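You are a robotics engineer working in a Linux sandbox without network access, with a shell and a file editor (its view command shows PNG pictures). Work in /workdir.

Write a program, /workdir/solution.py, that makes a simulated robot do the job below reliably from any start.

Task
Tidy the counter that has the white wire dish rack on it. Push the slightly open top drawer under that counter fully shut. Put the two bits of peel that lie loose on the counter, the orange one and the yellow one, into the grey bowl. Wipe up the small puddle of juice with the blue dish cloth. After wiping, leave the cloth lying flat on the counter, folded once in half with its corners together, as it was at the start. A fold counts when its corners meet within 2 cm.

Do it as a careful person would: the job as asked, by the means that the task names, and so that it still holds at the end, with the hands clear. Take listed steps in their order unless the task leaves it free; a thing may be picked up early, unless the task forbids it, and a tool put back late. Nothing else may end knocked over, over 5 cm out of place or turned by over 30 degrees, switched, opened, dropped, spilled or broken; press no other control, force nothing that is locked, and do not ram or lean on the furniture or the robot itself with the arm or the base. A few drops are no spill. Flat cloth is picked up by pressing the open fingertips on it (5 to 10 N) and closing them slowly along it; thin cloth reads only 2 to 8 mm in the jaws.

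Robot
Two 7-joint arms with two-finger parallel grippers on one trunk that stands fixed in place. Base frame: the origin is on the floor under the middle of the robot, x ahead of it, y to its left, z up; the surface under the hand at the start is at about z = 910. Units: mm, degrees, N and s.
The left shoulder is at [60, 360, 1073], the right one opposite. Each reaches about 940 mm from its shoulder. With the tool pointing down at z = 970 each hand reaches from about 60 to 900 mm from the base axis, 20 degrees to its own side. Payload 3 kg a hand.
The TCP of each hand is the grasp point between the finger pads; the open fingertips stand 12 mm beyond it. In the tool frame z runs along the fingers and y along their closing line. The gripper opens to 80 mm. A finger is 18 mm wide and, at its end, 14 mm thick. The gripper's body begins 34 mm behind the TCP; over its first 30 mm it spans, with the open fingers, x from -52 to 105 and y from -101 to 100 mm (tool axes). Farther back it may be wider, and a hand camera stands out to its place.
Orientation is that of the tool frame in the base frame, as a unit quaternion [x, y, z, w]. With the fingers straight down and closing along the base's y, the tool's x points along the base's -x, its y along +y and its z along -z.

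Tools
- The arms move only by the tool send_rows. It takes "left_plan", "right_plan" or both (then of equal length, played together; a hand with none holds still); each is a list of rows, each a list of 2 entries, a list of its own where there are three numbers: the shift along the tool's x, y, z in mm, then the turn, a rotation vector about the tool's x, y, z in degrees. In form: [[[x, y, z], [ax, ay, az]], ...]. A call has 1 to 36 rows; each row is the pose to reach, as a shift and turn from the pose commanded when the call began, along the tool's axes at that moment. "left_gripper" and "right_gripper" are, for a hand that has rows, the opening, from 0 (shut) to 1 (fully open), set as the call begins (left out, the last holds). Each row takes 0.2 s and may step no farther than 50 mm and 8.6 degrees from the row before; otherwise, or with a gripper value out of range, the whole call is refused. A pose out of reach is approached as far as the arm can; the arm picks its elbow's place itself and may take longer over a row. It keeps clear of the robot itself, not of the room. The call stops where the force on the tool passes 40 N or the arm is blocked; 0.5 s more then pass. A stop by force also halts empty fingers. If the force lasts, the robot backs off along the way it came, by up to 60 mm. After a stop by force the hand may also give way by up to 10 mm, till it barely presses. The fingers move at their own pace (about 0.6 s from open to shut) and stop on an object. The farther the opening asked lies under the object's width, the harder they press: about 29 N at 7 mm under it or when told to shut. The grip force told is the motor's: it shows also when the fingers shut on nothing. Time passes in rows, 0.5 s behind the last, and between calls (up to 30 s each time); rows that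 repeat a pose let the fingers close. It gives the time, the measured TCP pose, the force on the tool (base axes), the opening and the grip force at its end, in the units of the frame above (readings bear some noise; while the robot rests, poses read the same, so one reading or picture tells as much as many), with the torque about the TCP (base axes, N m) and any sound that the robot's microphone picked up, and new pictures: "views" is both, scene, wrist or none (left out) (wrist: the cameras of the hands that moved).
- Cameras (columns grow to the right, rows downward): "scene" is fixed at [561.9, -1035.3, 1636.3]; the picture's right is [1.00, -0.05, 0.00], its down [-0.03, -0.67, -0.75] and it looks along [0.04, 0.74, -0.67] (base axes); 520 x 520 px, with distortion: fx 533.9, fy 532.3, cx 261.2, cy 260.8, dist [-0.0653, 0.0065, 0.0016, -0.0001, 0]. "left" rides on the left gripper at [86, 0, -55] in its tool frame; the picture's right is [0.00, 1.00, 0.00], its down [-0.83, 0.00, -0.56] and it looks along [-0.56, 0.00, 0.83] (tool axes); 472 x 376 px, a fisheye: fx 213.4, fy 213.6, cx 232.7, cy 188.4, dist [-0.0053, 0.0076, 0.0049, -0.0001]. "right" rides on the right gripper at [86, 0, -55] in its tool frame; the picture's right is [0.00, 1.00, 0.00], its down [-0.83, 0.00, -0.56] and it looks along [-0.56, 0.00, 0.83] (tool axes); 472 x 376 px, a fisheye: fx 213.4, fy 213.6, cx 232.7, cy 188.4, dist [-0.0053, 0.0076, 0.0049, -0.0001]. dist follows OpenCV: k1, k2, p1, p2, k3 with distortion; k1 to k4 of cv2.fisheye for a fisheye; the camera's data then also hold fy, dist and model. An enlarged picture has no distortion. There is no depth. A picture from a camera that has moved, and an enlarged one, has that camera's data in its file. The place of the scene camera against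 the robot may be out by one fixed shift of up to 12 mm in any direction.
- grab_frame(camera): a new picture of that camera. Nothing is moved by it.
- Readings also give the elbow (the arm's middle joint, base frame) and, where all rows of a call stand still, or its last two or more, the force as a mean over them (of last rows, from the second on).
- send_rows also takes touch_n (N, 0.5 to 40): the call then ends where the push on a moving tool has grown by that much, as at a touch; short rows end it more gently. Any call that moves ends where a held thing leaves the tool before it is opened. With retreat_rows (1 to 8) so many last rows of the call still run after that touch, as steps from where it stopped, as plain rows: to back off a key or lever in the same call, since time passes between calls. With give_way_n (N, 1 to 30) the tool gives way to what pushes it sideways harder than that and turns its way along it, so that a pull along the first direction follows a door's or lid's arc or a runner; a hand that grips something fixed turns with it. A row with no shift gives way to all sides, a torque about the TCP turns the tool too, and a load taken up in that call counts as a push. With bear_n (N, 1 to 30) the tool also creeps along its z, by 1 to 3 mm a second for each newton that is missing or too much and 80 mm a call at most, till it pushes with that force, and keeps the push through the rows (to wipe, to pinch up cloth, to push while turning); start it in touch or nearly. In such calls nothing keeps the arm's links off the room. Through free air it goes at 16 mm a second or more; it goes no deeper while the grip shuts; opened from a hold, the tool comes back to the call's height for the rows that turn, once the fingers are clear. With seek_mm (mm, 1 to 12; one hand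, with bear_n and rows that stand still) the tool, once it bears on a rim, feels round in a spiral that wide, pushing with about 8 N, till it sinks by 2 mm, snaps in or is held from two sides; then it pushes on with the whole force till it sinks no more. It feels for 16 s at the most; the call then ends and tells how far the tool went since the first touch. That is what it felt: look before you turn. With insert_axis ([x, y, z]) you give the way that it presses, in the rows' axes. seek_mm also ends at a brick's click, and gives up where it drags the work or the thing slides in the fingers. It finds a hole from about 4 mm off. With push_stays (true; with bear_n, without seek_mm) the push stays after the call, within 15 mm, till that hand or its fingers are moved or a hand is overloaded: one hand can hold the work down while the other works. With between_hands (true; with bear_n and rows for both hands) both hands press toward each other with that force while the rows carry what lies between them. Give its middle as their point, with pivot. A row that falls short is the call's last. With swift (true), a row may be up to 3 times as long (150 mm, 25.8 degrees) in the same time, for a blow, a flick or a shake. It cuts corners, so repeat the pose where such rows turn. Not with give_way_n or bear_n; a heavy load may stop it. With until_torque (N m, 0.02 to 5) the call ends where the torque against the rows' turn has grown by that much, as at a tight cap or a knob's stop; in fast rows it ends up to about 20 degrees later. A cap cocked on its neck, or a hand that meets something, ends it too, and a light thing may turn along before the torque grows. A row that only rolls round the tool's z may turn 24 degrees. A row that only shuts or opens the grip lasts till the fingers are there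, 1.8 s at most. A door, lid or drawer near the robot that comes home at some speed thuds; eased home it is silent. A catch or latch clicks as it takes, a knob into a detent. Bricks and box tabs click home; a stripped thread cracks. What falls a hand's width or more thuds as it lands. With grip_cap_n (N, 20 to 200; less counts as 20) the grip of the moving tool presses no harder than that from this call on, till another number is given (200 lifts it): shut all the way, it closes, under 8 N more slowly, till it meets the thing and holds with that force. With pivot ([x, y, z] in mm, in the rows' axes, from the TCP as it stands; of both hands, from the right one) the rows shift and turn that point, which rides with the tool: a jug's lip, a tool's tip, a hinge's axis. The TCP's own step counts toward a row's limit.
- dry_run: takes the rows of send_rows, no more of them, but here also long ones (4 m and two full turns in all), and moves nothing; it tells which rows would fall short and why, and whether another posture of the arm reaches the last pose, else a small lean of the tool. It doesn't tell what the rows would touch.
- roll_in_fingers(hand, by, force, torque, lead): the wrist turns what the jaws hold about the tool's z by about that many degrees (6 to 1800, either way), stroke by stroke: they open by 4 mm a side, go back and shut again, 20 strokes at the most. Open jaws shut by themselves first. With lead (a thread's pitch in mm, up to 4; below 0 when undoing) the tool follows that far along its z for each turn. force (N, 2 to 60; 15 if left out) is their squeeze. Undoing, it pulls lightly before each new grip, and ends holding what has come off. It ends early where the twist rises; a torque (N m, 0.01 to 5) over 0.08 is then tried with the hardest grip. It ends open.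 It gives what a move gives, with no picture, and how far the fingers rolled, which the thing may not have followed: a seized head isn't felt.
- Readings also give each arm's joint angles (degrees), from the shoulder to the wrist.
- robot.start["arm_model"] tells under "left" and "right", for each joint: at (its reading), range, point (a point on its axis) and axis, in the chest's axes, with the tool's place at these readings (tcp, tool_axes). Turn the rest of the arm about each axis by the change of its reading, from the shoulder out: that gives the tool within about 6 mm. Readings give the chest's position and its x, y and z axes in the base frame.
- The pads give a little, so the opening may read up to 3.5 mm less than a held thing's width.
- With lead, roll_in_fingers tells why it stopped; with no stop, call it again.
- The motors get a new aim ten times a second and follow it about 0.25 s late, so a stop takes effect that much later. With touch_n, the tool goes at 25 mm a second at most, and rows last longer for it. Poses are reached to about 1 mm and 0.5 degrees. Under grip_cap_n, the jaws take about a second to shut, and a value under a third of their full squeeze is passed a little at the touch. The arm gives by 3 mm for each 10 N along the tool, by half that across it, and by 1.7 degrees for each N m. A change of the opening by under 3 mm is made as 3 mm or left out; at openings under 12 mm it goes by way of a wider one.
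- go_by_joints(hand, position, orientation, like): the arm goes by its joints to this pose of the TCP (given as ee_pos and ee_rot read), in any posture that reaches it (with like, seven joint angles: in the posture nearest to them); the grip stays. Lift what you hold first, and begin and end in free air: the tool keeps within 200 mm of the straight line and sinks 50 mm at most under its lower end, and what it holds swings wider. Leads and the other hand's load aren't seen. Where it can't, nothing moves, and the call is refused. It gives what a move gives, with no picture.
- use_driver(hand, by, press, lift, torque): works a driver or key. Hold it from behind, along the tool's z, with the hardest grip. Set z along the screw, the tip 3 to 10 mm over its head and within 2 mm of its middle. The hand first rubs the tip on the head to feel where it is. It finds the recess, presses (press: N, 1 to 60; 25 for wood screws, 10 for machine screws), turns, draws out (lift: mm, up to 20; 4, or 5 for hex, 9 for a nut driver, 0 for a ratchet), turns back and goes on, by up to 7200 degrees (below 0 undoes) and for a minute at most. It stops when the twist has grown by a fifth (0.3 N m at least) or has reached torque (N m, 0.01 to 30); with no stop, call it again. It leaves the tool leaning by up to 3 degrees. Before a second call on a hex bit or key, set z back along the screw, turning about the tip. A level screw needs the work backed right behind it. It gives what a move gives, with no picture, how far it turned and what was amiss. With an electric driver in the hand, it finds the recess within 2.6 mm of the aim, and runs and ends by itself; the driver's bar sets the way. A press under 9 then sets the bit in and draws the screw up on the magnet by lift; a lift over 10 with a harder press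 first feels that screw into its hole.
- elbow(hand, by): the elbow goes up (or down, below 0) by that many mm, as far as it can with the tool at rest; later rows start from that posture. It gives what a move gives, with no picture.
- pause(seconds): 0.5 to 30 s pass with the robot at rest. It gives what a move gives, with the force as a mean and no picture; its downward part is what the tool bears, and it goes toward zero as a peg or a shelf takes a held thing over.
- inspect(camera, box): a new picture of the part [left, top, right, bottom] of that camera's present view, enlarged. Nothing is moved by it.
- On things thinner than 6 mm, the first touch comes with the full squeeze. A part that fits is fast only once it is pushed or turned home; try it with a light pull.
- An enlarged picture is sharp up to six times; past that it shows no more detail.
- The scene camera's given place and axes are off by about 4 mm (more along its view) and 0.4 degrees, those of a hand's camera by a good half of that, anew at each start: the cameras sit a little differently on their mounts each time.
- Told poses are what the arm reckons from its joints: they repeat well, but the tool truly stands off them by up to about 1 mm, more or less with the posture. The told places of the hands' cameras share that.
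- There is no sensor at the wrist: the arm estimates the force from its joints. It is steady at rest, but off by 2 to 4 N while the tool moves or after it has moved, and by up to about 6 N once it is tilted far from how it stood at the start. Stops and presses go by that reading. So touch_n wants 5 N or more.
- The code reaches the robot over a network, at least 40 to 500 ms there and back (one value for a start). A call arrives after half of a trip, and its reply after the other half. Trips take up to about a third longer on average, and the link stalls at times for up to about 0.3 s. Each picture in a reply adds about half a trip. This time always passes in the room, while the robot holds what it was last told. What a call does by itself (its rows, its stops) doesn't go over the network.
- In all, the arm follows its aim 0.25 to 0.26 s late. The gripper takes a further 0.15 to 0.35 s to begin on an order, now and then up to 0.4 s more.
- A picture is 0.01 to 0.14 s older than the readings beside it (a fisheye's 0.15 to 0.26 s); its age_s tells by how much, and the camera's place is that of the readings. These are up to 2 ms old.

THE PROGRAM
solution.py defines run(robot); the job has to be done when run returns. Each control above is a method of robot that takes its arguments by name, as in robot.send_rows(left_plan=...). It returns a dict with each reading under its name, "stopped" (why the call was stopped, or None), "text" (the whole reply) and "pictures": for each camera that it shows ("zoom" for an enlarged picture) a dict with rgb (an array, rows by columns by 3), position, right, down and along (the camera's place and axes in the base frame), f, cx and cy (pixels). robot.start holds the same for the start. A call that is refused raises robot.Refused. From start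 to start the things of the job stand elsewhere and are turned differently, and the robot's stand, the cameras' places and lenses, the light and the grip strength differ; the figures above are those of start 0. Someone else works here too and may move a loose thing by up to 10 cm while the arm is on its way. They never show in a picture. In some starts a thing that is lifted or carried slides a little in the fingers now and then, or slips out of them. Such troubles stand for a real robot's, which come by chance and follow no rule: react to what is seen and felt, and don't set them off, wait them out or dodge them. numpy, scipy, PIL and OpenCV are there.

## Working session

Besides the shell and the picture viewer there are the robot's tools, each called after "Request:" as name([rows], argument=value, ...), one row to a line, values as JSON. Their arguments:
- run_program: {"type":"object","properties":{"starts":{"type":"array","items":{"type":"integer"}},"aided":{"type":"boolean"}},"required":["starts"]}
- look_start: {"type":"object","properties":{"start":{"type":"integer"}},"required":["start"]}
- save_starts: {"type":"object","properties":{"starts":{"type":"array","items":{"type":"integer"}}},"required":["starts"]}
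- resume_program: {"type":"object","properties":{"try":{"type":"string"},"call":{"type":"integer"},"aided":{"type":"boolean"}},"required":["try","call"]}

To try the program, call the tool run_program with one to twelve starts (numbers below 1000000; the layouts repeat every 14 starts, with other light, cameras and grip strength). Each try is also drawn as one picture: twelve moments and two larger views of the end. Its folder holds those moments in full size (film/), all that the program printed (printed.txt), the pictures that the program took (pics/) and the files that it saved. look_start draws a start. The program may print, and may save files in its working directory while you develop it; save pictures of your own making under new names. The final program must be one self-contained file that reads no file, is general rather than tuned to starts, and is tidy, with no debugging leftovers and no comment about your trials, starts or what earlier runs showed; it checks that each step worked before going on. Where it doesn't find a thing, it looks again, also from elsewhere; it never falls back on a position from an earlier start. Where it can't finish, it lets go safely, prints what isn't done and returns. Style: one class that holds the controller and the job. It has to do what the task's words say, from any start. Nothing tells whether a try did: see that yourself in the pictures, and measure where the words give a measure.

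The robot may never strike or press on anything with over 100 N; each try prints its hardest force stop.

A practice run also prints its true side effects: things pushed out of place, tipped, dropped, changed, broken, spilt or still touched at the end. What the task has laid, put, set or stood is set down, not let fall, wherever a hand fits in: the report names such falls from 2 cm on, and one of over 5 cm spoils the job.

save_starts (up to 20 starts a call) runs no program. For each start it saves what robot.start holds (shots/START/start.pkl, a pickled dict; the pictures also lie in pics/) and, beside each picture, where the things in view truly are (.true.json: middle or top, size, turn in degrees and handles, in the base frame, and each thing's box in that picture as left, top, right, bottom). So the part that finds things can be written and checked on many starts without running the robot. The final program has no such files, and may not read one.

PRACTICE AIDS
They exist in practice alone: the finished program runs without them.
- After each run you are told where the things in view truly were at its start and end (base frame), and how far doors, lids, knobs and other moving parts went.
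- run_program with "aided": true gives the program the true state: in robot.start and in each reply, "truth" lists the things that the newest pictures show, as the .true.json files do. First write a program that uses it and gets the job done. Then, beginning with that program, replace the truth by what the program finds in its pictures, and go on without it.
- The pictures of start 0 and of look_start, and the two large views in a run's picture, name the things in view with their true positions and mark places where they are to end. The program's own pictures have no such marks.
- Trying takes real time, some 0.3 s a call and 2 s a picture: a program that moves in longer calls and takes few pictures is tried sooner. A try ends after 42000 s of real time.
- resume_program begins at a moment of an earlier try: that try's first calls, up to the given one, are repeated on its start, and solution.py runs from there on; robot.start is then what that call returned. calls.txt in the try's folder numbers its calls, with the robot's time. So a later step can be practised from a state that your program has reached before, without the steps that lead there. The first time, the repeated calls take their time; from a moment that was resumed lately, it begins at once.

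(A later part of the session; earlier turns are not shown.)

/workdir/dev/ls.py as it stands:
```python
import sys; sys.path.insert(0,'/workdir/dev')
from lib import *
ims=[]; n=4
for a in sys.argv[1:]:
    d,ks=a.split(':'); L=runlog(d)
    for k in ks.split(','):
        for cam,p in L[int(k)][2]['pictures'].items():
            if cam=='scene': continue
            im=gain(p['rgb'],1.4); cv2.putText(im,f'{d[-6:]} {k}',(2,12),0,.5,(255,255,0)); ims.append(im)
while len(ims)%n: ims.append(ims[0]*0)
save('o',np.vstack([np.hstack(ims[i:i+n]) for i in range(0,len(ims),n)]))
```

Request:
run_program(starts=[103,107,108,111,112,113,109,101,102,118])

```text
start 103: the program ran to its end; ended at 132 s after 40 calls; force stops 0; side effects: none; picture: runs/010_start103/film.png
truly, at the start (base frame, mm): towel cabinet top drawer middle [763.0, 76.0, 761.0], slid to 60.0 (shut 0.0, open 400.0); orange peel middle [622.0, -67.0, 922.0], turned 173.0 degrees; scrap bowl top [739.0, -323.0, 920.0], turned 12.0 degrees; lemon rind middle [686.0, -168.0, 922.0], turned 71.0 degrees; dish cloth middle [710.0, 101.0, 921.0], its own corners [[599.0, 156.0, 918.0], [599.0, 152.0, 925.0], [819.0, 150.0, 924.0], [819.0, 154.0, 918.0]], 52% lying open; sink counter top [895.0, -215.0, 915.0], turned -90.0 degrees; scrap bowl middle [739.0, -323.0, 938.0], turned 12.0 degrees; potato peel middle [739.0, -323.0, 927.0], turned 12.0 degrees
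truly, at the end (base frame, mm): towel cabinet top drawer middle [823.0, 76.0, 761.0], slid to 0.0 (shut 0.0, open 400.0); orange peel middle [745.0, -301.0, 931.0], turned 156.0 degrees; scrap bowl top [739.0, -323.0, 920.0], turned 12.0 degrees; lemon rind middle [747.0, -350.0, 926.0], turned 11.0 degrees; dish cloth middle [710.0, 101.0, 921.0], its own corners [[599.0, 156.0, 918.0], [599.0, 152.0, 925.0], [819.0, 150.0, 924.0], [819.0, 154.0, 918.0]], 52% lying open; sink counter top [895.0, -215.0, 915.0], turned -90.0 degrees; mug middle [704.0, -620.0, 963.0], turned -150.0 degrees; scrap bowl middle [739.0, -323.0, 938.0], turned 12.0 degrees; potato peel middle [737.0, -324.0, 927.0], turned 11.0 degrees
truly, parts that move: towel cabinet top drawer slides from 0 (shut) to 400 (open) mm: 60 at the start, -0 to 60 on the way, 0 at the end; towel cabinet second drawer slides from 0 (shut) to 400 (open) mm: 0 at the start, 0 to 0 on the way, 0 at the end; towel cabinet third drawer slides from 0 (shut) to 400 (open) mm: 0 at the start, 0 to 0 on the way, 0 at the end; cutlery cabinet top drawer slides from 0 (shut) to 400 (open) mm: 0 at the start, 0 to 0 on the way, 0 at the end; cutlery cabinet second drawer slides from 0 (shut) to 400 (open) mm: 0 at the start, 0 to 0 on the way, 0 at the end; hand soap pump slides from 0 (shut) to 16 (open) mm: -0 at the start, -0 to -0 on the way, -0 at the end
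8 stopped in row 24 (right hand): the force on the tool changed by as mu heard: thud
32 stopped in row 14 (right hand): the held thing left the tool; the comm
!! lay_in_bowl the right hand was stopped: stopped in row 14 (right hand): the held thing left the tool; the commanded pose is now the measured one
Not done: wiping up the juice (the cloth was not found).

start 107: the program ran to its end; ended at 173 s after 49 calls; force stops 0; side effects: none; picture: runs/010_start107/film.png
truly, at the start (base frame, mm): towel cabinet top drawer middle [763.0, 76.0, 761.0], slid to 60.0 (shut 0.0, open 400.0); orange peel middle [674.0, -345.0, 922.0], turned 102.0 degrees; scrap bowl top [808.0, -472.0, 920.0], turned 91.0 degrees; lemon rind middle [646.0, -56.0, 922.0], turned -79.0 degrees; dish cloth middle [710.0, 101.0, 921.0], its own corners [[599.0, 156.0, 918.0], [599.0, 152.0, 925.0], [819.0, 150.0, 924.0], [819.0, 154.0, 918.0]], 52% lying open; sink counter top [895.0, -215.0, 915.0], turned -90.0 degrees
truly, at the end (base frame, mm): towel cabinet top drawer middle [823.0, 76.0, 761.0], slid to 0.0 (shut 0.0, open 400.0); orange peel middle [828.0, -466.0, 930.0], turned 94.0 degrees; scrap bowl top [808.0, -472.0, 920.0], turned 91.0 degrees; lemon rind middle [808.0, -498.0, 932.0], turned -165.0 degrees; dish cloth middle [710.0, 98.0, 921.0], its own corners [[599.0, 155.0, 918.0], [600.0, 151.0, 925.0], [820.0, 145.0, 924.0], [819.0, 149.0, 918.0]], 51% lying open; sink counter top [895.0, -215.0, 915.0], turned -90.0 degrees; mug middle [704.0, -620.0, 963.0], turned -150.0 degrees
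truly, parts that move: towel cabinet top drawer slides from 0 (shut) to 400 (open) mm: 60 at the start, 0 to 60 on the way, 0 at the end; towel cabinet second drawer slides from 0 (shut) to 400 (open) mm: 0 at the start, 0 to 0 on the way, 0 at the end; towel cabinet third drawer slides from 0 (shut) to 400 (open) mm: 0 at the start, 0 to 0 on the way, 0 at the end; cutlery cabinet top drawer slides from 0 (shut) to 400 (open) mm: 0 at the start, 0 to 0 on the way, 0 at the end; hand soap pump slides from 0 (shut) to 16 (open) mm: -0 at the start, -0 to -0 on the way, -0 at the end; cutlery cabinet second drawer slides from 0 (shut) to 400 (open) mm: 0 at the start, 0 to 0 on the way, 0 at the end
8 stopped in row 26 (right hand): the force on the tool changed by as mu heard: thud
The counter is tidy.

start 108: the program ran to its end; ended at 158 s after 49 calls; force stops 0; side effects: none; picture: runs/010_start108/film.png
truly, at the start (base frame, mm): towel cabinet top drawer middle [763.0, 76.0, 761.0], slid to 60.0 (shut 0.0, open 400.0); orange peel middle [637.0, -226.0, 922.0], turned 119.0 degrees; scrap bowl top [820.0, -410.0, 920.0], turned -109.0 degrees; lemon rind middle [767.0, -289.0, 922.0], turned 113.0 degrees; dish cloth middle [710.0, 101.0, 921.0], its own corners [[599.0, 156.0, 918.0], [599.0, 152.0, 925.0], [819.0, 150.0, 924.0], [819.0, 154.0, 918.0]], 52% lying open; sink counter top [895.0, -215.0, 915.0], turned -90.0 degrees
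truly, at the end (base frame, mm): towel cabinet top drawer middle [823.0, 76.0, 761.0], slid to -0.0 (shut 0.0, open 400.0); orange peel middle [838.0, -399.0, 931.0], turned 124.0 degrees; scrap bowl top [820.0, -410.0, 920.0], turned -109.0 degrees; lemon rind middle [826.0, -427.0, 934.0], turned 132.0 degrees; dish cloth middle [709.0, 98.0, 921.0], its own corners [[598.0, 154.0, 918.0], [599.0, 150.0, 925.0], [819.0, 144.0, 924.0], [818.0, 149.0, 918.0]], 52% lying open; sink counter top [895.0, -215.0, 915.0], turned -90.0 degrees; mug middle [704.0, -620.0, 963.0], turned -150.0 degrees
truly, parts that move: towel cabinet top drawer slides from 0 (shut) to 400 (open) mm: 60 at the start, -0 to 60 on the way, -0 at the end; towel cabinet second drawer slides from 0 (shut) to 400 (open) mm: 0 at the start, 0 to 0 on the way, 0 at the end; towel cabinet third drawer slides from 0 (shut) to 400 (open) mm: 0 at the start, 0 to 0 on the way, 0 at the end; cutlery cabinet top drawer slides from 0 (shut) to 400 (open) mm: 0 at the start, 0 to 0 on the way, 0 at the end; hand soap pump slides from 0 (shut) to 16 (open) mm: -0 at the start, -0 to -0 on the way, -0 at the end; cutlery cabinet second drawer slides from 0 (shut) to 400 (open) mm: 0 at the start, 0 to 0 on the way, 0 at the end
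8 stopped in row 29 (right hand): the force on the tool changed by as mu heard: thud
The counter is tidy.

start 111: the program ran to its end; ended at 152 s after 49 calls; force stops 0; side effects: none; picture: runs/010_start111/film.png
truly, at the start (base frame, mm): towel cabinet top drawer middle [763.0, 26.0, 761.0], slid to 60.0 (shut 0.0, open 400.0); orange peel middle [761.0, -252.0, 922.0], turned 37.0 degrees; scrap bowl top [650.0, -456.0, 920.0], turned 16.0 degrees; lemon rind middle [642.0, -267.0, 922.0], turned 128.0 degrees; dish cloth middle [710.0, 51.0, 921.0], its own corners [[599.0, 106.0, 918.0], [599.0, 102.0, 925.0], [819.0, 100.0, 924.0], [819.0, 104.0, 918.0]], 52% lying open; sink counter top [895.0, -265.0, 915.0], turned -90.0 degrees; scrap bowl middle [650.0, -456.0, 938.0], turned 16.0 degrees; potato peel middle [650.0, -456.0, 927.0], turned 16.0 degrees
truly, at the end (base frame, mm): towel cabinet top drawer middle [823.0, 26.0, 761.0], slid to -0.0 (shut 0.0, open 400.0); orange peel middle [667.0, -441.0, 933.0], turned -4.0 degrees; scrap bowl top [650.0, -456.0, 920.0], turned 16.0 degrees; lemon rind middle [661.0, -474.0, 931.0], turned 24.0 degrees; dish cloth middle [710.0, 47.0, 921.0], its own corners [[599.0, 104.0, 918.0], [600.0, 100.0, 925.0], [820.0, 95.0, 924.0], [819.0, 99.0, 918.0]], 52% lying open; sink counter top [895.0, -265.0, 915.0], turned -90.0 degrees; scrap bowl middle [650.0, -456.0, 938.0], turned 16.0 degrees; potato peel middle [648.0, -457.0, 927.0], turned 17.0 degrees; mug middle [704.0, -670.0, 963.0], turned -150.0 degrees
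truly, parts that move: towel cabinet top drawer slides from 0 (shut) to 400 (open) mm: 60 at the start, -0 to 60 on the way, -0 at the end; towel cabinet second drawer slides from 0 (shut) to 400 (open) mm: 0 at the start, 0 to 0 on the way, 0 at the end; towel cabinet third drawer slides from 0 (shut) to 400 (open) mm: 0 at the start, 0 to 0 on the way, 0 at the end; cutlery cabinet top drawer slides from 0 (shut) to 400 (open) mm: 0 at the start, 0 to 0 on the way, 0 at the end; cutlery cabinet second drawer slides from 0 (shut) to 400 (open) mm: 0 at the start, 0 to 0 on the way, 0 at the end
8 stopped in row 23 (right hand): the force on the tool changed by as mu heard: thud
The counter is tidy.

start 112: the program ran to its end; ended at 154 s after 49 calls; force stops 0; side effects: none; picture: runs/010_start112/film.png
truly, at the start (base frame, mm): towel cabinet top drawer middle [763.0, 126.0, 761.0], slid to 60.0 (shut 0.0, open 400.0); orange peel middle [683.0, -196.0, 922.0], turned -168.0 degrees; scrap bowl top [656.0, -346.0, 920.0], turned 24.0 degrees; lemon rind middle [630.0, -122.0, 922.0], turned 179.0 degrees; dish cloth middle [710.0, 151.0, 921.0], its own corners [[599.0, 206.0, 918.0], [599.0, 202.0, 925.0], [819.0, 200.0, 924.0], [819.0, 204.0, 918.0]], 52% lying open; sink counter top [895.0, -165.0, 915.0], turned -90.0 degrees; scrap bowl middle [656.0, -346.0, 938.0], turned 24.0 degrees; potato peel middle [656.0, -346.0, 927.0], turned 24.0 degrees; mug middle [704.0, -570.0, 963.0], turned -150.0 degrees
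truly, at the end (base frame, mm): towel cabinet top drawer middle [823.0, 126.0, 761.0], slid to -0.0 (shut 0.0, open 400.0); orange peel middle [662.0, -363.0, 931.0], turned -167.0 degrees; scrap bowl top [656.0, -346.0, 920.0], turned 24.0 degrees; lemon rind middle [663.0, -323.0, 931.0], turned -171.0 degrees; dish cloth middle [709.0, 148.0, 921.0], its own corners [[599.0, 205.0, 918.0], [599.0, 201.0, 925.0], [819.0, 194.0, 924.0], [819.0, 199.0, 918.0]], 52% lying open; sink counter top [895.0, -165.0, 915.0], turned -90.0 degrees; scrap bowl middle [656.0, -346.0, 938.0], turned 24.0 degrees; potato peel middle [655.0, -345.0, 927.0], turned 23.0 degrees; mug middle [704.0, -570.0, 963.0], turned -150.0 degrees
truly, parts that move: towel cabinet top drawer slides from 0 (shut) to 400 (open) mm: 60 at the start, -0 to 60 on the way, -0 at the end; towel cabinet second drawer slides from 0 (shut) to 400 (open) mm: 0 at the start, 0 to 0 on the way, 0 at the end; towel cabinet third drawer slides from 0 (shut) to 400 (open) mm: 0 at the start, 0 to 0 on the way, 0 at the end; cutlery cabinet top drawer slides from 0 (shut) to 400 (open) mm: 0 at the start, 0 to 0 on the way, 0 at the end; cutlery cabinet second drawer slides from 0 (shut) to 400 (open) mm: 0 at the start, 0 to 0 on the way, 0 at the end
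8 stopped in row 24 (right hand): the force on the tool changed by as mu heard: thud
The counter is tidy.

start 113: the program ran to its end; ended at 161 s after 48 calls; force stops 0; side effects: none; picture: runs/010_start113/film.png
truly, at the start (base frame, mm): towel cabinet top drawer middle [763.0, 76.0, 761.0], slid to 60.0 (shut 0.0, open 400.0); orange peel middle [641.0, -207.0, 922.0], turned -136.0 degrees; scrap bowl top [761.0, -374.0, 920.0], turned 85.0 degrees; lemon rind middle [633.0, -303.0, 922.0], turned -140.0 degrees; dish cloth middle [710.0, 101.0, 921.0], its own corners [[599.0, 156.0, 918.0], [599.0, 152.0, 925.0], [819.0, 150.0, 924.0], [819.0, 154.0, 918.0]], 52% lying open; sink counter top [895.0, -215.0, 915.0], turned -90.0 degrees; scrap bowl middle [761.0, -374.0, 938.0], turned 85.0 degrees; potato peel middle [761.0, -374.0, 927.0], turned 85.0 degrees; mug middle [704.0, -619.0, 963.0], turned -150.0 degrees
truly, at the end (base frame, mm): towel cabinet top drawer middle [823.0, 76.0, 761.0], slid to -0.0 (shut 0.0, open 400.0); orange peel middle [782.0, -380.0, 927.0], turned -110.0 degrees; scrap bowl top [761.0, -374.0, 920.0], turned 84.0 degrees; lemon rind middle [755.0, -348.0, 933.0], turned -166.0 degrees; dish cloth middle [710.0, 97.0, 921.0], its own corners [[600.0, 153.0, 918.0], [601.0, 149.0, 925.0], [820.0, 143.0, 924.0], [820.0, 148.0, 918.0]], 52% lying open; sink counter top [895.0, -215.0, 915.0], turned -90.0 degrees; mug middle [704.0, -619.0, 963.0], turned -150.0 degrees; scrap bowl middle [761.0, -374.0, 938.0], turned 84.0 degrees; potato peel middle [757.0, -373.0, 927.0], turned 83.0 degrees
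truly, parts that move: towel cabinet top drawer slides from 0 (shut) to 400 (open) mm: 60 at the start, -0 to 60 on the way, -0 at the end; towel cabinet second drawer slides from 0 (shut) to 400 (open) mm: 0 at the start, 0 to 0 on the way, 0 at the end; towel cabinet third drawer slides from 0 (shut) to 400 (open) mm: 0 at the start, 0 to 0 on the way, 0 at the end; hand soap pump slides from 0 (shut) to 16 (open) mm: -0 at the start, -0 to -0 on the way, -0 at the end; cutlery cabinet top drawer slides from 0 (shut) to 400 (open) mm: 0 at the start, 0 to 0 on the way, 0 at the end; cutlery cabinet second drawer slides from 0 (shut) to 400 (open) mm: 0 at the start, 0 to 0 on the way, 0 at the end
8 stopped in row 27 (right hand): the force on the tool changed by as mu heard: thud
The counter is tidy.

start 109: the program ran to its end; ended at 189 s after 54 calls; force stops 0; side effects: none; picture: runs/010_start109/film.png
truly, at the start (base frame, mm): towel cabinet top drawer middle [763.0, 176.0, 761.0], slid to 60.0 (shut 0.0, open 400.0); orange peel middle [827.0, -140.0, 922.0], turned -67.0 degrees; scrap bowl top [731.0, -341.0, 920.0], turned -87.0 degrees; lemon rind middle [641.0, 64.0, 922.0], turned -168.0 degrees; dish cloth middle [710.0, 201.0, 921.0], its own corners [[599.0, 256.0, 918.0], [599.0, 252.0, 925.0], [819.0, 250.0, 924.0], [819.0, 254.0, 918.0]], 52% lying open; sink counter top [895.0, -115.0, 915.0], turned -90.0 degrees; scrap bowl middle [731.0, -341.0, 938.0], turned -87.0 degrees; potato peel middle [731.0, -341.0, 927.0], turned -87.0 degrees; mug middle [704.0, -520.0, 963.0], turned -150.0 degrees
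truly, at the end (base frame, mm): towel cabinet top drawer middle [823.0, 176.0, 761.0], slid to -0.0 (shut 0.0, open 400.0); orange peel middle [756.0, -335.0, 929.0], turned -96.0 degrees; scrap bowl top [731.0, -341.0, 920.0], turned -87.0 degrees; lemon rind middle [729.0, -314.0, 926.0], turned 169.0 degrees; dish cloth middle [709.0, 198.0, 921.0], its own corners [[599.0, 255.0, 918.0], [599.0, 251.0, 925.0], [819.0, 245.0, 924.0], [819.0, 250.0, 918.0]], 52% lying open; sink counter top [895.0, -115.0, 915.0], turned -90.0 degrees; mug middle [704.0, -520.0, 963.0], turned -150.0 degrees; scrap bowl middle [731.0, -341.0, 938.0], turned -87.0 degrees; potato peel middle [728.0, -347.0, 927.0], turned -82.0 degrees
truly, parts that move: towel cabinet top drawer slides from 0 (shut) to 400 (open) mm: 60 at the start, -0 to 60 on the way, -0 at the end; towel cabinet second drawer slides from 0 (shut) to 400 (open) mm: 0 at the start, 0 to 0 on the way, 0 at the end; towel cabinet third drawer slides from 0 (shut) to 400 (open) mm: 0 at the start, 0 to 0 on the way, 0 at the end; cutlery cabinet top drawer slides from 0 (shut) to 400 (open) mm: 0 at the start, 0 to 0 on the way, 0 at the end; hand soap pump slides from 0 (shut) to 16 (open) mm: -0 at the start, -0 to -0 on the way, -0 at the end; cutlery cabinet second drawer slides from 0 (shut) to 400 (open) mm: 0 at the start, 0 to 0 on the way, 0 at the end
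8 stopped in row 23 (right hand): the force on the tool changed by as mu heard: thud
The counter is tidy.

start 101: the program ran to its end; ended at 183 s after 51 calls; force stops 0; side effects: none; picture: runs/010_start101/film.png
truly, at the start (base frame, mm): towel cabinet top drawer middle [763.0, 26.0, 761.0], slid to 60.0 (shut 0.0, open 400.0); orange peel middle [765.0, -215.0, 922.0], turned -97.0 degrees; scrap bowl top [678.0, -458.0, 920.0], turned -14.0 degrees; lemon rind middle [666.0, -194.0, 922.0], turned 52.0 degrees; dish cloth middle [710.0, 51.0, 921.0], its own corners [[599.0, 106.0, 918.0], [599.0, 102.0, 925.0], [819.0, 100.0, 924.0], [819.0, 104.0, 918.0]], 52% lying open; sink counter top [895.0, -265.0, 915.0], turned -90.0 degrees; scrap bowl middle [678.0, -458.0, 938.0], turned -14.0 degrees; potato peel middle [678.0, -458.0, 927.0], turned -14.0 degrees
truly, at the end (base frame, mm): towel cabinet top drawer middle [823.0, 26.0, 761.0], slid to 0.0 (shut 0.0, open 400.0); orange peel middle [701.0, -464.0, 931.0], turned -101.0 degrees; scrap bowl top [678.0, -458.0, 920.0], turned -14.0 degrees; lemon rind middle [673.0, -435.0, 931.0], turned 16.0 degrees; dish cloth middle [710.0, 47.0, 921.0], its own corners [[599.0, 104.0, 918.0], [600.0, 99.0, 925.0], [820.0, 94.0, 924.0], [819.0, 99.0, 918.0]], 52% lying open; sink counter top [895.0, -265.0, 915.0], turned -90.0 degrees; scrap bowl middle [678.0, -458.0, 938.0], turned -14.0 degrees; potato peel middle [677.0, -457.0, 927.0], turned -17.0 degrees; mug middle [704.0, -669.0, 963.0], turned -150.0 degrees
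truly, parts that move: towel cabinet top drawer slides from 0 (shut) to 400 (open) mm: 60 at the start, -0 to 60 on the way, 0 at the end; towel cabinet second drawer slides from 0 (shut) to 400 (open) mm: 0 at the start, 0 to 0 on the way, 0 at the end; towel cabinet third drawer slides from 0 (shut) to 400 (open) mm: 0 at the start, 0 to 0 on the way, 0 at the end; cutlery cabinet top drawer slides from 0 (shut) to 400 (open) mm: 0 at the start, 0 to 0 on the way, 0 at the end; cutlery cabinet second drawer slides from 0 (shut) to 400 (open) mm: 0 at the start, 0 to 0 on the way, 0 at the end; dishwasher power button slides from 0 (shut) to 2 (open) mm: -0 at the start, -0 to -0 on the way, -0 at the end
9 stopped in row 25 (right hand): the force on the tool changed by as mu heard: thud
The counter is tidy.

start 102: the program ran to its end; ended at 193 s after 57 calls; force stops 0; side effects: none; picture: runs/010_start102/film.png
truly, at the start (base frame, mm): towel cabinet top drawer middle [763.0, 76.0, 761.0], slid to 60.0 (shut 0.0, open 400.0); orange peel middle [732.0, -257.0, 922.0], turned -112.0 degrees; scrap bowl top [868.0, -322.0, 920.0], turned -7.0 degrees; lemon rind middle [722.0, -197.0, 922.0], turned -20.0 degrees; dish cloth middle [710.0, 101.0, 921.0], its own corners [[599.0, 156.0, 918.0], [599.0, 152.0, 925.0], [819.0, 150.0, 924.0], [819.0, 154.0, 918.0]], 52% lying open; sink counter top [895.0, -215.0, 915.0], turned -90.0 degrees; scrap bowl middle [868.0, -322.0, 938.0], turned -7.0 degrees; potato peel middle [868.0, -322.0, 927.0], turned -7.0 degrees; mug middle [704.0, -619.0, 963.0], turned -150.0 degrees
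truly, at the end (base frame, mm): towel cabinet top drawer middle [823.0, 76.0, 761.0], slid to -0.0 (shut 0.0, open 400.0); orange peel middle [855.0, -338.0, 930.0], turned -16.0 degrees; scrap bowl top [868.0, -322.0, 920.0], turned -7.0 degrees; lemon rind middle [884.0, -303.0, 931.0], turned -14.0 degrees; dish cloth middle [709.0, 97.0, 921.0], its own corners [[599.0, 154.0, 918.0], [599.0, 150.0, 925.0], [819.0, 144.0, 924.0], [819.0, 149.0, 918.0]], 53% lying open; sink counter top [895.0, -215.0, 915.0], turned -90.0 degrees; mug middle [704.0, -619.0, 963.0], turned -150.0 degrees
truly, parts that move: towel cabinet top drawer slides from 0 (shut) to 400 (open) mm: 60 at the start, -0 to 60 on the way, -0 at the end; towel cabinet second drawer slides from 0 (shut) to 400 (open) mm: 0 at the start, 0 to 0 on the way, 0 at the end; towel cabinet third drawer slides from 0 (shut) to 400 (open) mm: 0 at the start, 0 to 0 on the way, 0 at the end; cutlery cabinet top drawer slides from 0 (shut) to 400 (open) mm: 0 at the start, 0 to 0 on the way, 0 at the end; cutlery cabinet second drawer slides from 0 (shut) to 400 (open) mm: 0 at the start, 0 to 0 on the way, 0 at the end; dishwasher power button slides from 0 (shut) to 2 (open) mm: -0 at the start, -0 to -0 on the way, -0 at the end; dishwasher program dial turns from 0 (shut) to 240 (open) degrees: 0 at the start, 0 to 0 on the way, 0 at the end
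9 stopped in row 28 (right hand): the force on the tool changed by as mu heard: thud
!! lay_in_bowl the bowl was not found
The counter is tidy.

start 118: the program ran to its end; ended at 168 s after 52 calls; force stops 0; side effects: none; picture: runs/010_start118/film.png
truly, at the start (base frame, mm): towel cabinet top drawer middle [629.0, -450.0, 761.0], slid to 60.0 (shut 0.0, open 400.0); orange peel middle [419.0, -494.0, 922.0], turned -93.0 degrees; scrap bowl top [216.0, -820.0, 920.0], turned 132.0 degrees; lemon rind middle [276.0, -725.0, 922.0], turned 79.0 degrees; dish cloth middle [609.0, -395.0, 921.0], its own corners [[569.0, -278.0, 918.0], [567.0, -281.0, 925.0], [721.0, -438.0, 924.0], [724.0, -435.0, 918.0]], 52% lying open; sink counter top [516.0, -750.0, 915.0], turned -135.0 degrees
truly, at the end (base frame, mm): towel cabinet top drawer middle [671.0, -493.0, 761.0], slid to 0.0 (shut 0.0, open 400.0); orange peel middle [245.0, -817.0, 928.0], turned -74.0 degrees; scrap bowl top [216.0, -820.0, 920.0], turned 132.0 degrees; lemon rind middle [208.0, -834.0, 933.0], turned 71.0 degrees; dish cloth middle [606.0, -397.0, 921.0], its own corners [[568.0, -279.0, 918.0], [566.0, -282.0, 925.0], [717.0, -442.0, 924.0], [720.0, -438.0, 918.0]], 52% lying open; sink counter top [516.0, -750.0, 915.0], turned -135.0 degrees
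truly, parts that move: towel cabinet top drawer slides from 0 (shut) to 400 (open) mm: 60 at the start, -0 to 60 on the way, 0 at the end; towel cabinet second drawer slides from 0 (shut) to 400 (open) mm: 0 at the start, 0 to 0 on the way, 0 at the end; towel cabinet third drawer slides from 0 (shut) to 400 (open) mm: 0 at the start, 0 to 0 on the way, 0 at the end; cutlery cabinet top drawer slides from 0 (shut) to 400 (open) mm: 0 at the start, 0 to 0 on the way, 0 at the end; hand soap pump slides from 0 (shut) to 16 (open) mm: -0 at the start, -0 to -0 on the way, -0 at the end; dishwasher power button slides from 0 (shut) to 2 (open) mm: -0 at the start, -0 to -0 on the way, -0 at the end; cutlery cabinet second drawer slides from 0 (shut) to 400 (open) mm: 0 at the start, 0 to 0 on the way, 0 at the end; dishwasher program dial turns from 0 (shut) to 240 (open) degrees: 0 at the start, 0 to 0 on the way, 0 at the end
9 stopped in row 20 (right hand): the force on the tool changed by as mu heard: thud
The counter is tidy.
```

```bash
cd /workdir; sed -n '/\[24\]/,$p' runs/010_start103/trace.txt | cut -c1-170; echo; grep -B12 -A8 '!!' runs/010_start102/trace.txt | cut -c1-170; python3 dev/ls.py 010_start103:32,34,35,36,37,38,39
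```

```text
  [24] 84.6 {'right_p': 12, 'views': 'wrist'} [744.3, -321.3, 1075.8] F [0, -1, -1] w 50.5 0.1 q [-6, 25, 11, 84, -5, 72, 4] 
survey {'bowl': ([740, -325], 1.0), 'yellow': ([687, -175], 808.68), 'juice': ([729, -56], 2754.0)}
bowl_contents (724, {'orange peel': 841.5, 'yellow peel': 0.0})
  [25] 86.1 {'right_p': 2, 'views': 'wrist'} [739.4, -325.7, 1076.5] F [2, -1, 0] w 50.5 0.0 q [-6, 24, 11, 85, -4, 72, 4] 
survey {'bowl': ([742, -325], 1.0), 'yellow': ([688, -174], 775.3), 'juice': ([730, -55], 2763.0)}
bowl_contents (772, {'orange peel': 798.75, 'yellow peel': 0.0})
  [26] 88.5 {'right_p': 6, 'views': 'wrist'} [688.0, -173.3, 1074.6] F [0, -2, 0] w 50.5 0.0 q [3, 19, 16, 93, -6, 69, 12] 
survey {'bowl': ([740, -323], 1.0), 'yellow': ([686, -171], 791.56), 'juice': ([729, -52], 2943.0)}
  [27] 92.2 {'right_p': 13, 'views': 'wrist'} [685.9, -171.6, 1075.6] F [0, -2, 0] w 50.5 0.2 q [-8, 21, 29, 93, -11, 70, -78] 
survey {'yellow': ([690, -169], 758.14), 'juice': ([733, -50], 2790.0)}
  [28] 98.1 {'right_p': 23, 'views': 'wrist'} [685.9, -170.2, 1075.0] F [0, -2, -1] w 50.5 0.0 q [10, 19, 8, 93, -3, 68, 87] 
survey {'bowl': ([738, -319], 1.0), 'yellow': ([684, -169], 791.66), 'juice': ([727, -51], 2943.0), 'cloth': ([560, -230], 12161.23, 216.0, 54.0)}
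pinpoint [ 687.1 -168.8] angle -118
plan_grasp yaw -31 tilt 0 crowd 0.00 cost 0.02 at [687, -169]
  [29] 100.9 {'right_p': 8, 'views': 'wrist', 'right_g': 0.79} [687.3, -168.8, 966.5] F [2, -2, 0] w 62.6 0.1 q [6, 25, 13, 101, -7, 55, 52] 
survey {'yellow': ([684, -169], 863.56), 'juice': ([726, -53], 2583.0)}
  [30] 104.7 {'right_p': 15, 'touch_n': 5.5} [686.9, -169.0, 927.9] F [1, -1, 0] w 62.6 0.0 q [6, 28, 12, 102, -8, 51, 52] stopped in row 13 (right hand): the force on th
touch_counter top 915.9
  [31] 106.9 {'right_p': 7, 'grip_ca': 20, 'right_g': 0.0} [686.8, -168.9, 927.9] F [1, 0, 1] w 41.2 18.6 q [6, 28, 12, 102, -8, 51, 53] 
pick_up ok
bowl_contents (769, {'orange peel': 801.0, 'yellow peel': 0.0})
plan_release yaw -47 tilt 0 crowd 0.00 cost 0.15 at [752, -336]
  [32] 110.4 {'right_p': 14, 'views': 'wrist'} [752.2, -336.5, 982.9] F [0, -1, 0] w 22.6 0.1 q [-3, 30, 6, 89, -3, 61, 51] stopped in row 14 (right hand): the held thing
!! lay_in_bowl the right hand was stopped: stopped in row 14 (right hand): the held thing left the tool; the commanded pose is now the measured one
  [33] 113.7 {'right_p': 12, 'views': 'wrist'} [737.7, -319.5, 1076.0] F [0, 0, 0] w 0.0 10.4 q [-6, 24, 12, 86, -5, 71, 4] 
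survey {'bowl': ([740, -323], 1.0), 'juice': ([730, -56], 2745.0)}
bowl_contents (1218, {'orange peel': 713.25, 'yellow peel': 693.0})
  [34] 116.5 {'right_p': 8, 'views': 'wrist'} [731.2, -55.7, 1076.8] F [1, 0, 0] w 0.0 10.4 q [14, 38, 17, 63, -10, 80, 17] 
survey {'bowl': ([742, -323], 1.0), 'juice': ([731, -53], 2997.0), 'cloth': ([713, 93], 24861.8, 219.0, 112.0)}
  [35] 118.6 {'right_p': 5, 'views': 'wrist'} [683.6, 73.6, 1075.6] F [1, -2, 1] w 0.0 10.4 q [26, 46, 18, 51, -13, 85, 22] 
survey {'juice': ([730, -49], 2907.0)}
  [36] 120.4 {'right_p': 3, 'views': 'wrist'} [669.6, -2.6, 1075.8] F [0, -1, -1] w 0.0 10.5 q [17, 30, 18, 77, -10, 74, 20] 
survey {'juice': ([731, -52], 2943.0)}
  [37] 123.3 {'right_p': 8, 'views': 'wrist'} [671.3, -244.8, 1076.7] F [0, -1, 0] w 0.0 10.3 q [-2, 13, 14, 101, -4, 66, 7] 
survey {'bowl': ([740, -323], 1.0), 'juice': ([728, -54], 2808.0)}
  [38] 126.0 {'right_p': 8, 'views': 'wrist'} [671.6, -485.9, 1074.9] F [0, -1, 0] w 0.0 10.3 q [-15, 13, 4, 101, -1, 66, -6] 
survey {'bowl': ([740, -329], 1.0)}
  [39] 128.9 {'right_p': 8, 'views': 'wrist'} [672.3, -727.4, 1077.1] F [0, -2, -1] w 0.0 10.5 q [-28, 31, -4, 74, 2, 76, -17] 
survey {}
  [40] 131.9 {'right_p': 9, 'right_g': 1.0} [398.2, -449.2, 1175.2] F [0, -1, 0] w 80.0 0.0 q [-20, -38, 4, 139, 3, 79, -2] 

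  [22] 81.2 {'right_p': 12, 'views': 'wrist'} [772.4, -320.5, 1074.9] F [0, -1, 0] w 41.3 17.9 q [-5, 32, 12, 74, -6, 75, 5] 
survey {'juice': ([728, -57], 2673.0), 'yellow': ([720, -203], 783.42)}
  [23] 83.2 {'right_p': 4, 'views': 'wrist'} [675.8, -255.3, 1075.7] F [0, -1, 0] w 41.3 18.0 q [-4, 14, 14, 101, -4, 66, 7] 
survey {'juice': ([725, -53], 2745.0), 'yellow': ([716, -201], 808.86)}
  [24] 85.8 {'right_p': 8, 'views': 'wrist'} [678.6, -510.7, 1075.9] F [1, -2, -1] w 41.3 18.1 q [-20, 15, 7, 98, -2, 67, -6] 
survey {'bowl': ([858, -330], 1.0), 'yellow': ([715, -209], 1044.72)}
  [25] 88.3 {'right_p': 7, 'views': 'wrist'} [771.9, -329.7, 1074.6] F [0, -2, 1] w 41.3 18.1 q [-6, 31, 12, 74, -6, 75, 5] 
survey {'juice': ([728, -56], 2700.0), 'yellow': ([719, -203], 808.59)}
  [26] 91.5 {'right_p': 10, 'views': 'wrist'} [675.9, 0.9, 1074.4] F [0, -1, -1] w 41.3 17.9 q [16, 32, 20, 74, -11, 76, 20] 
survey {'juice': ([726, -50], 2853.0), 'yellow': ([716, -193], 808.46)}
  [27] 96.7 {'right_p': 21, 'views': 'wrist'} [674.9, -766.8, 1073.3] F [2, -2, 0] w 41.3 18.2 q [-32, 37, -2, 64, 1, 79, -17] 
survey {}
!! lay_in_bowl the bowl was not found
bowl_contents (394, {'orange peel': 24.75, 'yellow peel': 0.0})
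plan_release yaw 63 tilt 15 crowd 0.00 cost 0.43 at [863, -335]
  [28] 103.7 {'right_p': 29, 'views': 'wrist'} [862.8, -334.6, 984.9] F [-1, -1, 1] w 41.3 17.8 q [-11, 53, 18, 55, 0, 67, -63] 
survey {'bowl': ([870, -324], 1.0)}
  [29] 106.7 {'right_p': 10, 'touch_n': 5.5} [863.5, -335.8, 950.9] F [0, -1, 1] w 41.3 17.6 q [-11, 54, 17, 57, 0, 63, -64] 
  [30] 108.3 {'right_p': 4, 'right_g': 0.63} [863.4, -335.7, 951.0] F [0, -1, 1] w 50.4 0.1 q [-11, 54, 17, 57, 0, 63, -64] 
  [31] 109.6 {'right_p': 3} [863.2, -336.0, 995.8] F [-1, -2, 0] w 50.4 0.0 q [-10, 53, 18, 54, 0, 68, -63] 
lay_in_bowl ok
```

View /workdir/view/o.png

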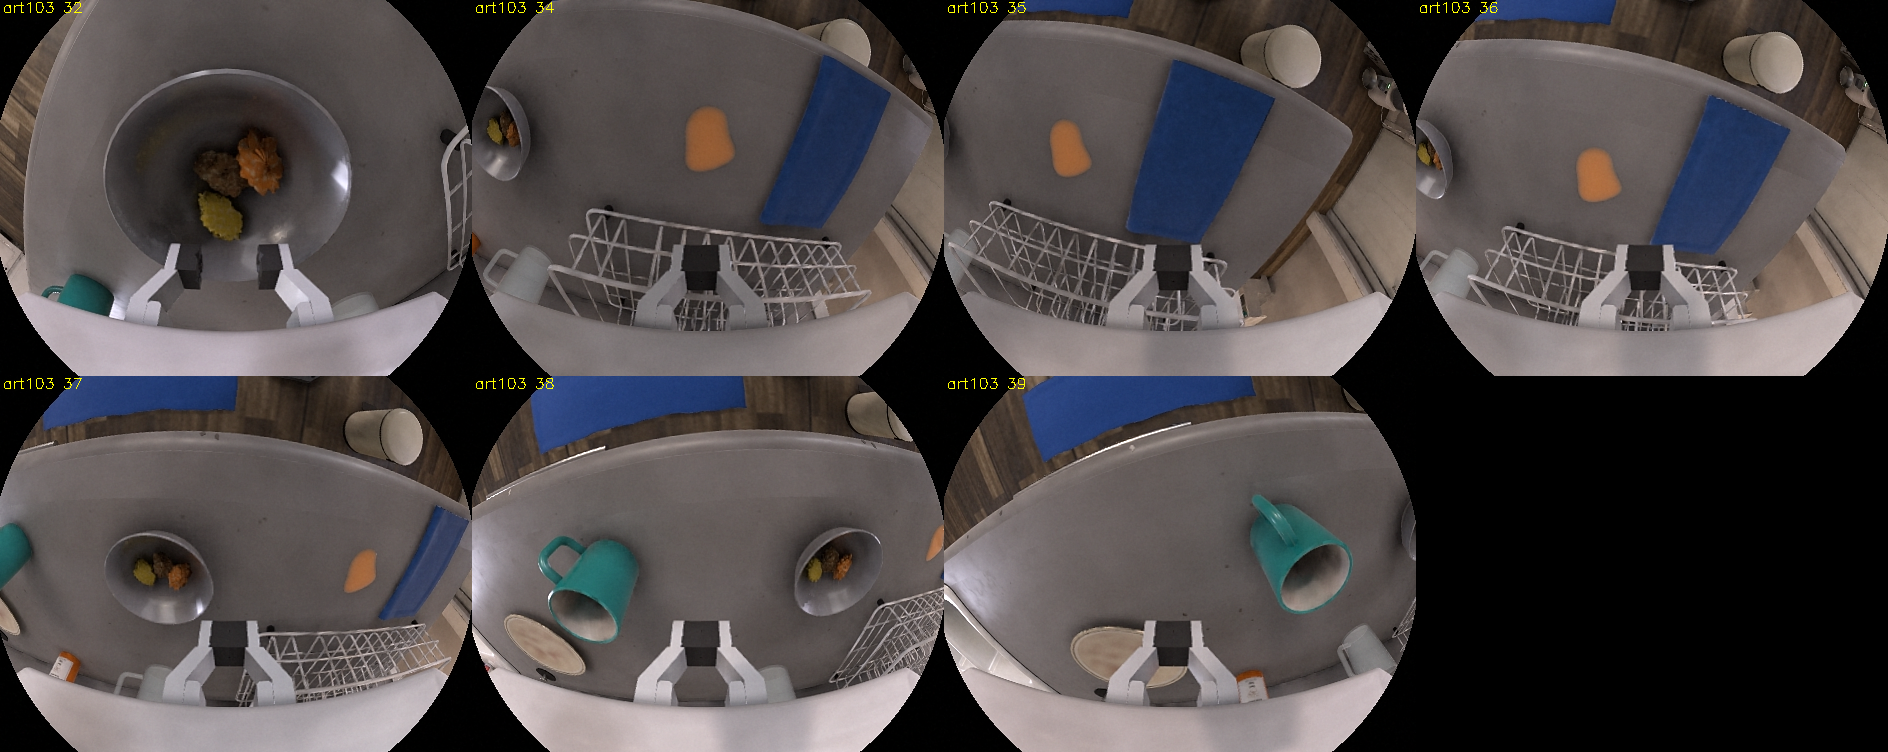

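```bash
cd /workdir && for s in 101 102 107 108 109 111 112 113 118; do echo "== $s"; grep -E "^(pinpoint|plan_|juice_left|lies|!!)|grip_ca" runs/010_start$s/trace.txt | sed -E 's/.*grip_ca.* w ([0-9.]+) .*/w \1/; s/plan_//; s/crowd /c/; s/ at \[.*//' | tr '\n' ';'; echo; done; sed -n '/\[14\]/,/\[34\]/p' runs/010_start109/trace.txt | cut -c1-160; python3 dev/ls.py 010_start102:21,22 010_start109:21,22
```

```text
== 101
pinpoint [ 764.9 -214.8] angle 80;grasp yaw -12 tilt 15 c0.01 cost 0.19;w 41.3;release yaw -9 tilt 0 c0.00 cost 0.09;pinpoint [ 666.4 -194.9] angle 39;grasp yaw -49 tilt 0 c0.00 cost 0.02;w 41.3;release yaw -79 tilt 0 c0.00 cost 0.25;wipe yaw -1 tilt 0 c0.00 cost 0.00;lies_there True;juice_left -0.004;
== 102
pinpoint [ 731.3 -256.7] angle 69;grasp yaw -31 tilt 15 c0.01 cost 0.30;w 41.3;release yaw 33 tilt 15 c0.07 cost 0.20;!! lay_in_bowl the bowl was not found;release yaw 63 tilt 15 c0.00 cost 0.43;pinpoint [ 720.5 -197.3] angle -30;grasp yaw 54 tilt 0 c0.00 cost 0.05;w 40.9;release yaw 53 tilt 15 c0.00 cost 0.32;wipe yaw -2 tilt 0 c0.00 cost 0.00;lies_there True;juice_left 0.012;
== 107
pinpoint [ 675.  -345.6] angle 101;grasp yaw 9 tilt 0 c0.00 cost 0.01;w 41.2;release yaw 12 tilt 0 c0.00 cost 0.00;pinpoint [645.9 -56.5] angle 94;grasp yaw 3 tilt 0 c0.00 cost 0.00;w 41.2;release yaw -88 tilt 0 c0.00 cost 0.43;wipe yaw -2 tilt 0 c0.00 cost 0.00;lies_there True;juice_left 0.009;
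== 108
pinpoint [ 637.1 -225.7] angle -62;grasp yaw 29 tilt 0 c0.00 cost 0.01;w 40.8;release yaw 26 tilt 0 c0.00 cost 0.03;pinpoint [ 767.2 -288.7] angle 100;grasp yaw -82 tilt 0 c0.00 cost 0.46;w 23.9;release yaw -74 tilt 0 c0.00 cost 0.25;wipe yaw -2 tilt 0 c0.00 cost 0.00;lies_there True;juice_left 0.016;
== 109
pinpoint [ 828.4 -140.2] angle 115;grasp yaw 24 tilt 15 c0.22 cost 0.17;w 40.8;release yaw 21 tilt 0 c0.00 cost 0.03;pinpoint [641.1  64.2] angle 3;grasp yaw 92 tilt 15 c0.03 cost 0.17;w 41.3;release yaw 102 tilt 0 c0.00 cost 0.32;wipe yaw -1 tilt 0 c0.00 cost 0.00;lies_there True;juice_left 0.001;
== 111
pinpoint [ 761.5 -252.7] angle 39;grasp yaw 41 tilt 0 c0.02 cost 0.46;w 27.2;release yaw 41 tilt 0 c0.00 cost 0.11;pinpoint [ 642.5 -267.5] angle 119;grasp yaw 33 tilt 0 c0.00 cost 0.03;w 41.2;release yaw -60 tilt 0 c0.00 cost 0.18;wipe yaw -1 tilt 0 c0.00 cost 0.00;lies_there True;juice_left 0.014;
== 112
pinpoint [ 683.4 -195.5] angle 10;grasp yaw -73 tilt 0 c0.00 cost 0.05;w 40.3;release yaw -69 tilt 0 c0.00 cost 0.05;pinpoint [ 630.1 -121.4] angle -11;grasp yaw 79 tilt 0 c0.00 cost 0.00;w 41.3;release yaw 71 tilt 0 c0.00 cost 0.17;wipe yaw -1 tilt 0 c0.00 cost 0.00;lies_there True;juice_left 0.010;
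== 113
pinpoint [ 640.7 -206.9] angle 40;grasp yaw -49 tilt 0 c0.00 cost 0.00;w 41.2;release yaw -31 tilt 0 c0.00 cost 0.05;pinpoint [ 632.6 -302.8] angle 33;grasp yaw -58 tilt 0 c0.00 cost 0.01;w 41.2;release yaw -71 tilt 0 c0.00 cost 0.29;wipe yaw -2 tilt 15 c0.00 cost 0.10;lies_there True;juice_left 0.010;
== 118
pinpoint [ 418.6 -494. ] angle -50;grasp yaw 40 tilt 0 c0.00 cost 0.00;w 41.1;release yaw 34 tilt 0 c0.00 cost 0.08;pinpoint [ 275.6 -725.3] angle 117;grasp yaw -62 tilt 0 c0.00 cost 0.45;w 25.0;release yaw -66 tilt 0 c0.00 cost 0.14;wipe yaw -2 tilt 0 c0.00 cost 0.00;lies_there True;juice_left 0.002;
  [14] 51.8 {'right_p': 7, 'views': 'wrist'} [766.9, -136.2, 1071.1] F [1, 0, 1] w 0.0 19.5 q [11, 39, 11, 62, -7, 79, 12] 
survey {'juice': ([729, 56], 2988.0), 'orange': ([829, -140], 1036.48), 'bowl': ([735, -345], 1.0)}
  [15] 55.7 {'right_p': 13, 'views': 'wrist'} [768.3, -140.6, 1070.2] F [1, 2, 1] w 0.0 18.4 q [2, 41, 24, 62, -15, 80, -77] 
survey {'orange': ([828, -140], 960.28)}
  [16] 61.5 {'right_p': 23, 'views': 'wrist'} [768.3, -140.5, 1070.2] F [1, 1, 2] w 0.0 19.1 q [19, 38, -2, 63, 2, 78, 86] 
survey {'orange': ([829, -140], 951.97), 'bowl': ([733, -349], 1.0)}
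pinpoint [ 828.4 -140.2] angle 115
plan_grasp yaw 24 tilt 15 crowd 0.22 cost 0.17 at [828, -140]
  [17] 65.8 {'right_p': 15, 'views': 'wrist', 'right_g': 0.8} [827.7, -140.5, 959.2] F [0, -1, 3] w 64.0 0.1 q [6, 46, 14, 72, -11, 49, -3] 
survey {'orange': ([829, -139], 1238.84)}
  [18] 69.3 {'right_p': 15, 'touch_n': 5.5} [827.9, -140.7, 930.2] F [2, 0, 2] w 64.0 0.1 q [6, 48, 14, 73, -11, 46, -3] stopped in row 12 (right hand): the for
touch_counter top 916.3
  [19] 71.5 {'right_p': 7, 'grip_ca': 20, 'right_g': 0.0} [829.2, -139.7, 930.3] F [2, 0, 1] w 40.8 18.2 q [6, 48, 14, 72, -11, 46, -4] 
pick_up ok
bowl_contents (382, {'orange peel': 0.0, 'yellow peel': 0.0})
plan_release yaw 21 tilt 0 crowd 0.00 cost 0.03 at [749, -336]
  [20] 75.5 {'right_p': 15, 'views': 'wrist'} [748.2, -336.0, 983.3] F [0, 1, 0] w 40.8 18.0 q [-8, 30, 12, 90, -6, 60, -16] 
survey {'bowl': ([733, -341], 1.0)}
  [21] 78.5 {'right_p': 9, 'touch_n': 5.5} [748.4, -336.2, 952.3] F [1, 0, 1] w 40.8 18.1 q [-8, 32, 12, 92, -7, 57, -16] 
  [22] 80.6 {'right_p': 4, 'right_g': 0.62} [748.4, -336.2, 952.5] F [1, 0, 1] w 49.7 0.1 q [-8, 32, 12, 92, -7, 57, -16] 
  [23] 82.1 {'right_p': 3} [747.8, -336.2, 997.4] F [0, -1, 1] w 49.7 0.1 q [-8, 29, 12, 90, -6, 62, -16] 
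lay_in_bowl ok
  [24] 84.4 {'right_p': 7, 'views': 'wrist'} [732.7, -340.7, 1076.3] F [0, 1, 3] w 49.7 0.2 q [-6, 22, 9, 88, -4, 70, 3] 
survey {'bowl': ([731, -341], 1.0)}
bowl_contents (1007, {'orange peel': 879.75, 'yellow peel': 0.0})
  [25] 86.1 {'right_p': 2, 'views': 'wrist'} [730.7, -341.9, 1076.2] F [0, 1, 3] w 49.7 0.0 q [-6, 22, 9, 88, -4, 70, 3] 
survey {'bowl': ([731, -339], 1.0)}
bowl_contents (1025, {'orange peel': 832.5, 'yellow peel': 0.0})
  [26] 90.0 {'right_p': 12, 'views': 'wrist'} [644.0, 68.9, 1077.7] F [1, 0, 1] w 49.7 0.0 q [23, 35, 19, 68, -11, 78, 24] 
survey {'yellow': ([639, 63], 724.96), 'juice': ([729, 51], 2916.0)}
  [27] 94.0 {'right_p': 14, 'views': 'wrist'} [639.5, 62.9, 1076.2] F [-1, 0, 1] w 49.7 0.1 q [11, 37, 36, 72, -21, 78, -75] 
survey {'yellow': ([642, 62], 783.43), 'juice': ([730, 50], 2979.0)}
  [28] 99.8 {'right_p': 23, 'views': 'wrist'} [639.3, 64.2, 1075.7] F [3, 2, 1] w 49.7 0.1 q [30, 32, 9, 72, -5, 76, 88] 
survey {'yellow': ([640, 67], 766.51), 'juice': ([730, 54], 2970.0)}
pinpoint [641.1  64.2] angle 3
plan_grasp yaw 92 tilt 15 crowd 0.03 cost 0.17 at [641, 64]
  [29] 105.4 {'right_p': 21, 'views': 'wrist', 'right_g': 0.77} [641.1, 63.2, 966.5] F [0, 0, 2] w 61.8 0.0 q [5, 37, 36, 92, -10, 49, -53] 
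survey {'yellow': ([642, 58], 948.0), 'juice': ([728, 48], 2754.0)}
  [30] 109.2 {'right_p': 15, 'touch_n': 5.5} [641.1, 64.7, 929.8] F [1, 1, 2] w 61.8 0.0 q [5, 41, 36, 92, -13, 46, -52] stopped in row 13 (right hand): the for
touch_counter top 915.9
  [31] 111.5 {'right_p': 7, 'grip_ca': 20, 'right_g': 0.0} [641.0, 64.9, 929.9] F [0, 1, 2] w 41.3 18.1 q [5, 41, 36, 92, -13, 46, -52] 
pick_up ok
bowl_contents (1028, {'orange peel': 819.0, 'yellow peel': 0.0})
plan_release yaw 102 tilt 0 crowd 0.00 cost 0.32 at [728, -325]
  [32] 117.2 {'right_p': 24, 'views': 'wrist'} [727.8, -325.8, 982.1] F [1, 0, 2] w 41.3 17.4 q [-22, 29, 29, 96, -16, 60, -89] 
survey {'bowl': ([731, -341], 1.0)}
  [33] 120.3 {'right_p': 9, 'touch_n': 5.5} [728.7, -324.6, 954.5] F [2, 1, 6] w 41.0 17.1 q [-21, 31, 28, 97, -17, 56, -89] 
  [34] 122.6 {'right_p': 4, 'right_g': 0.62} [728.7, -324.5, 954.6] F [0, 0, 2] w 50.2 0.0 q [-21, 31, 28, 97, -17, 56, -89] 
```

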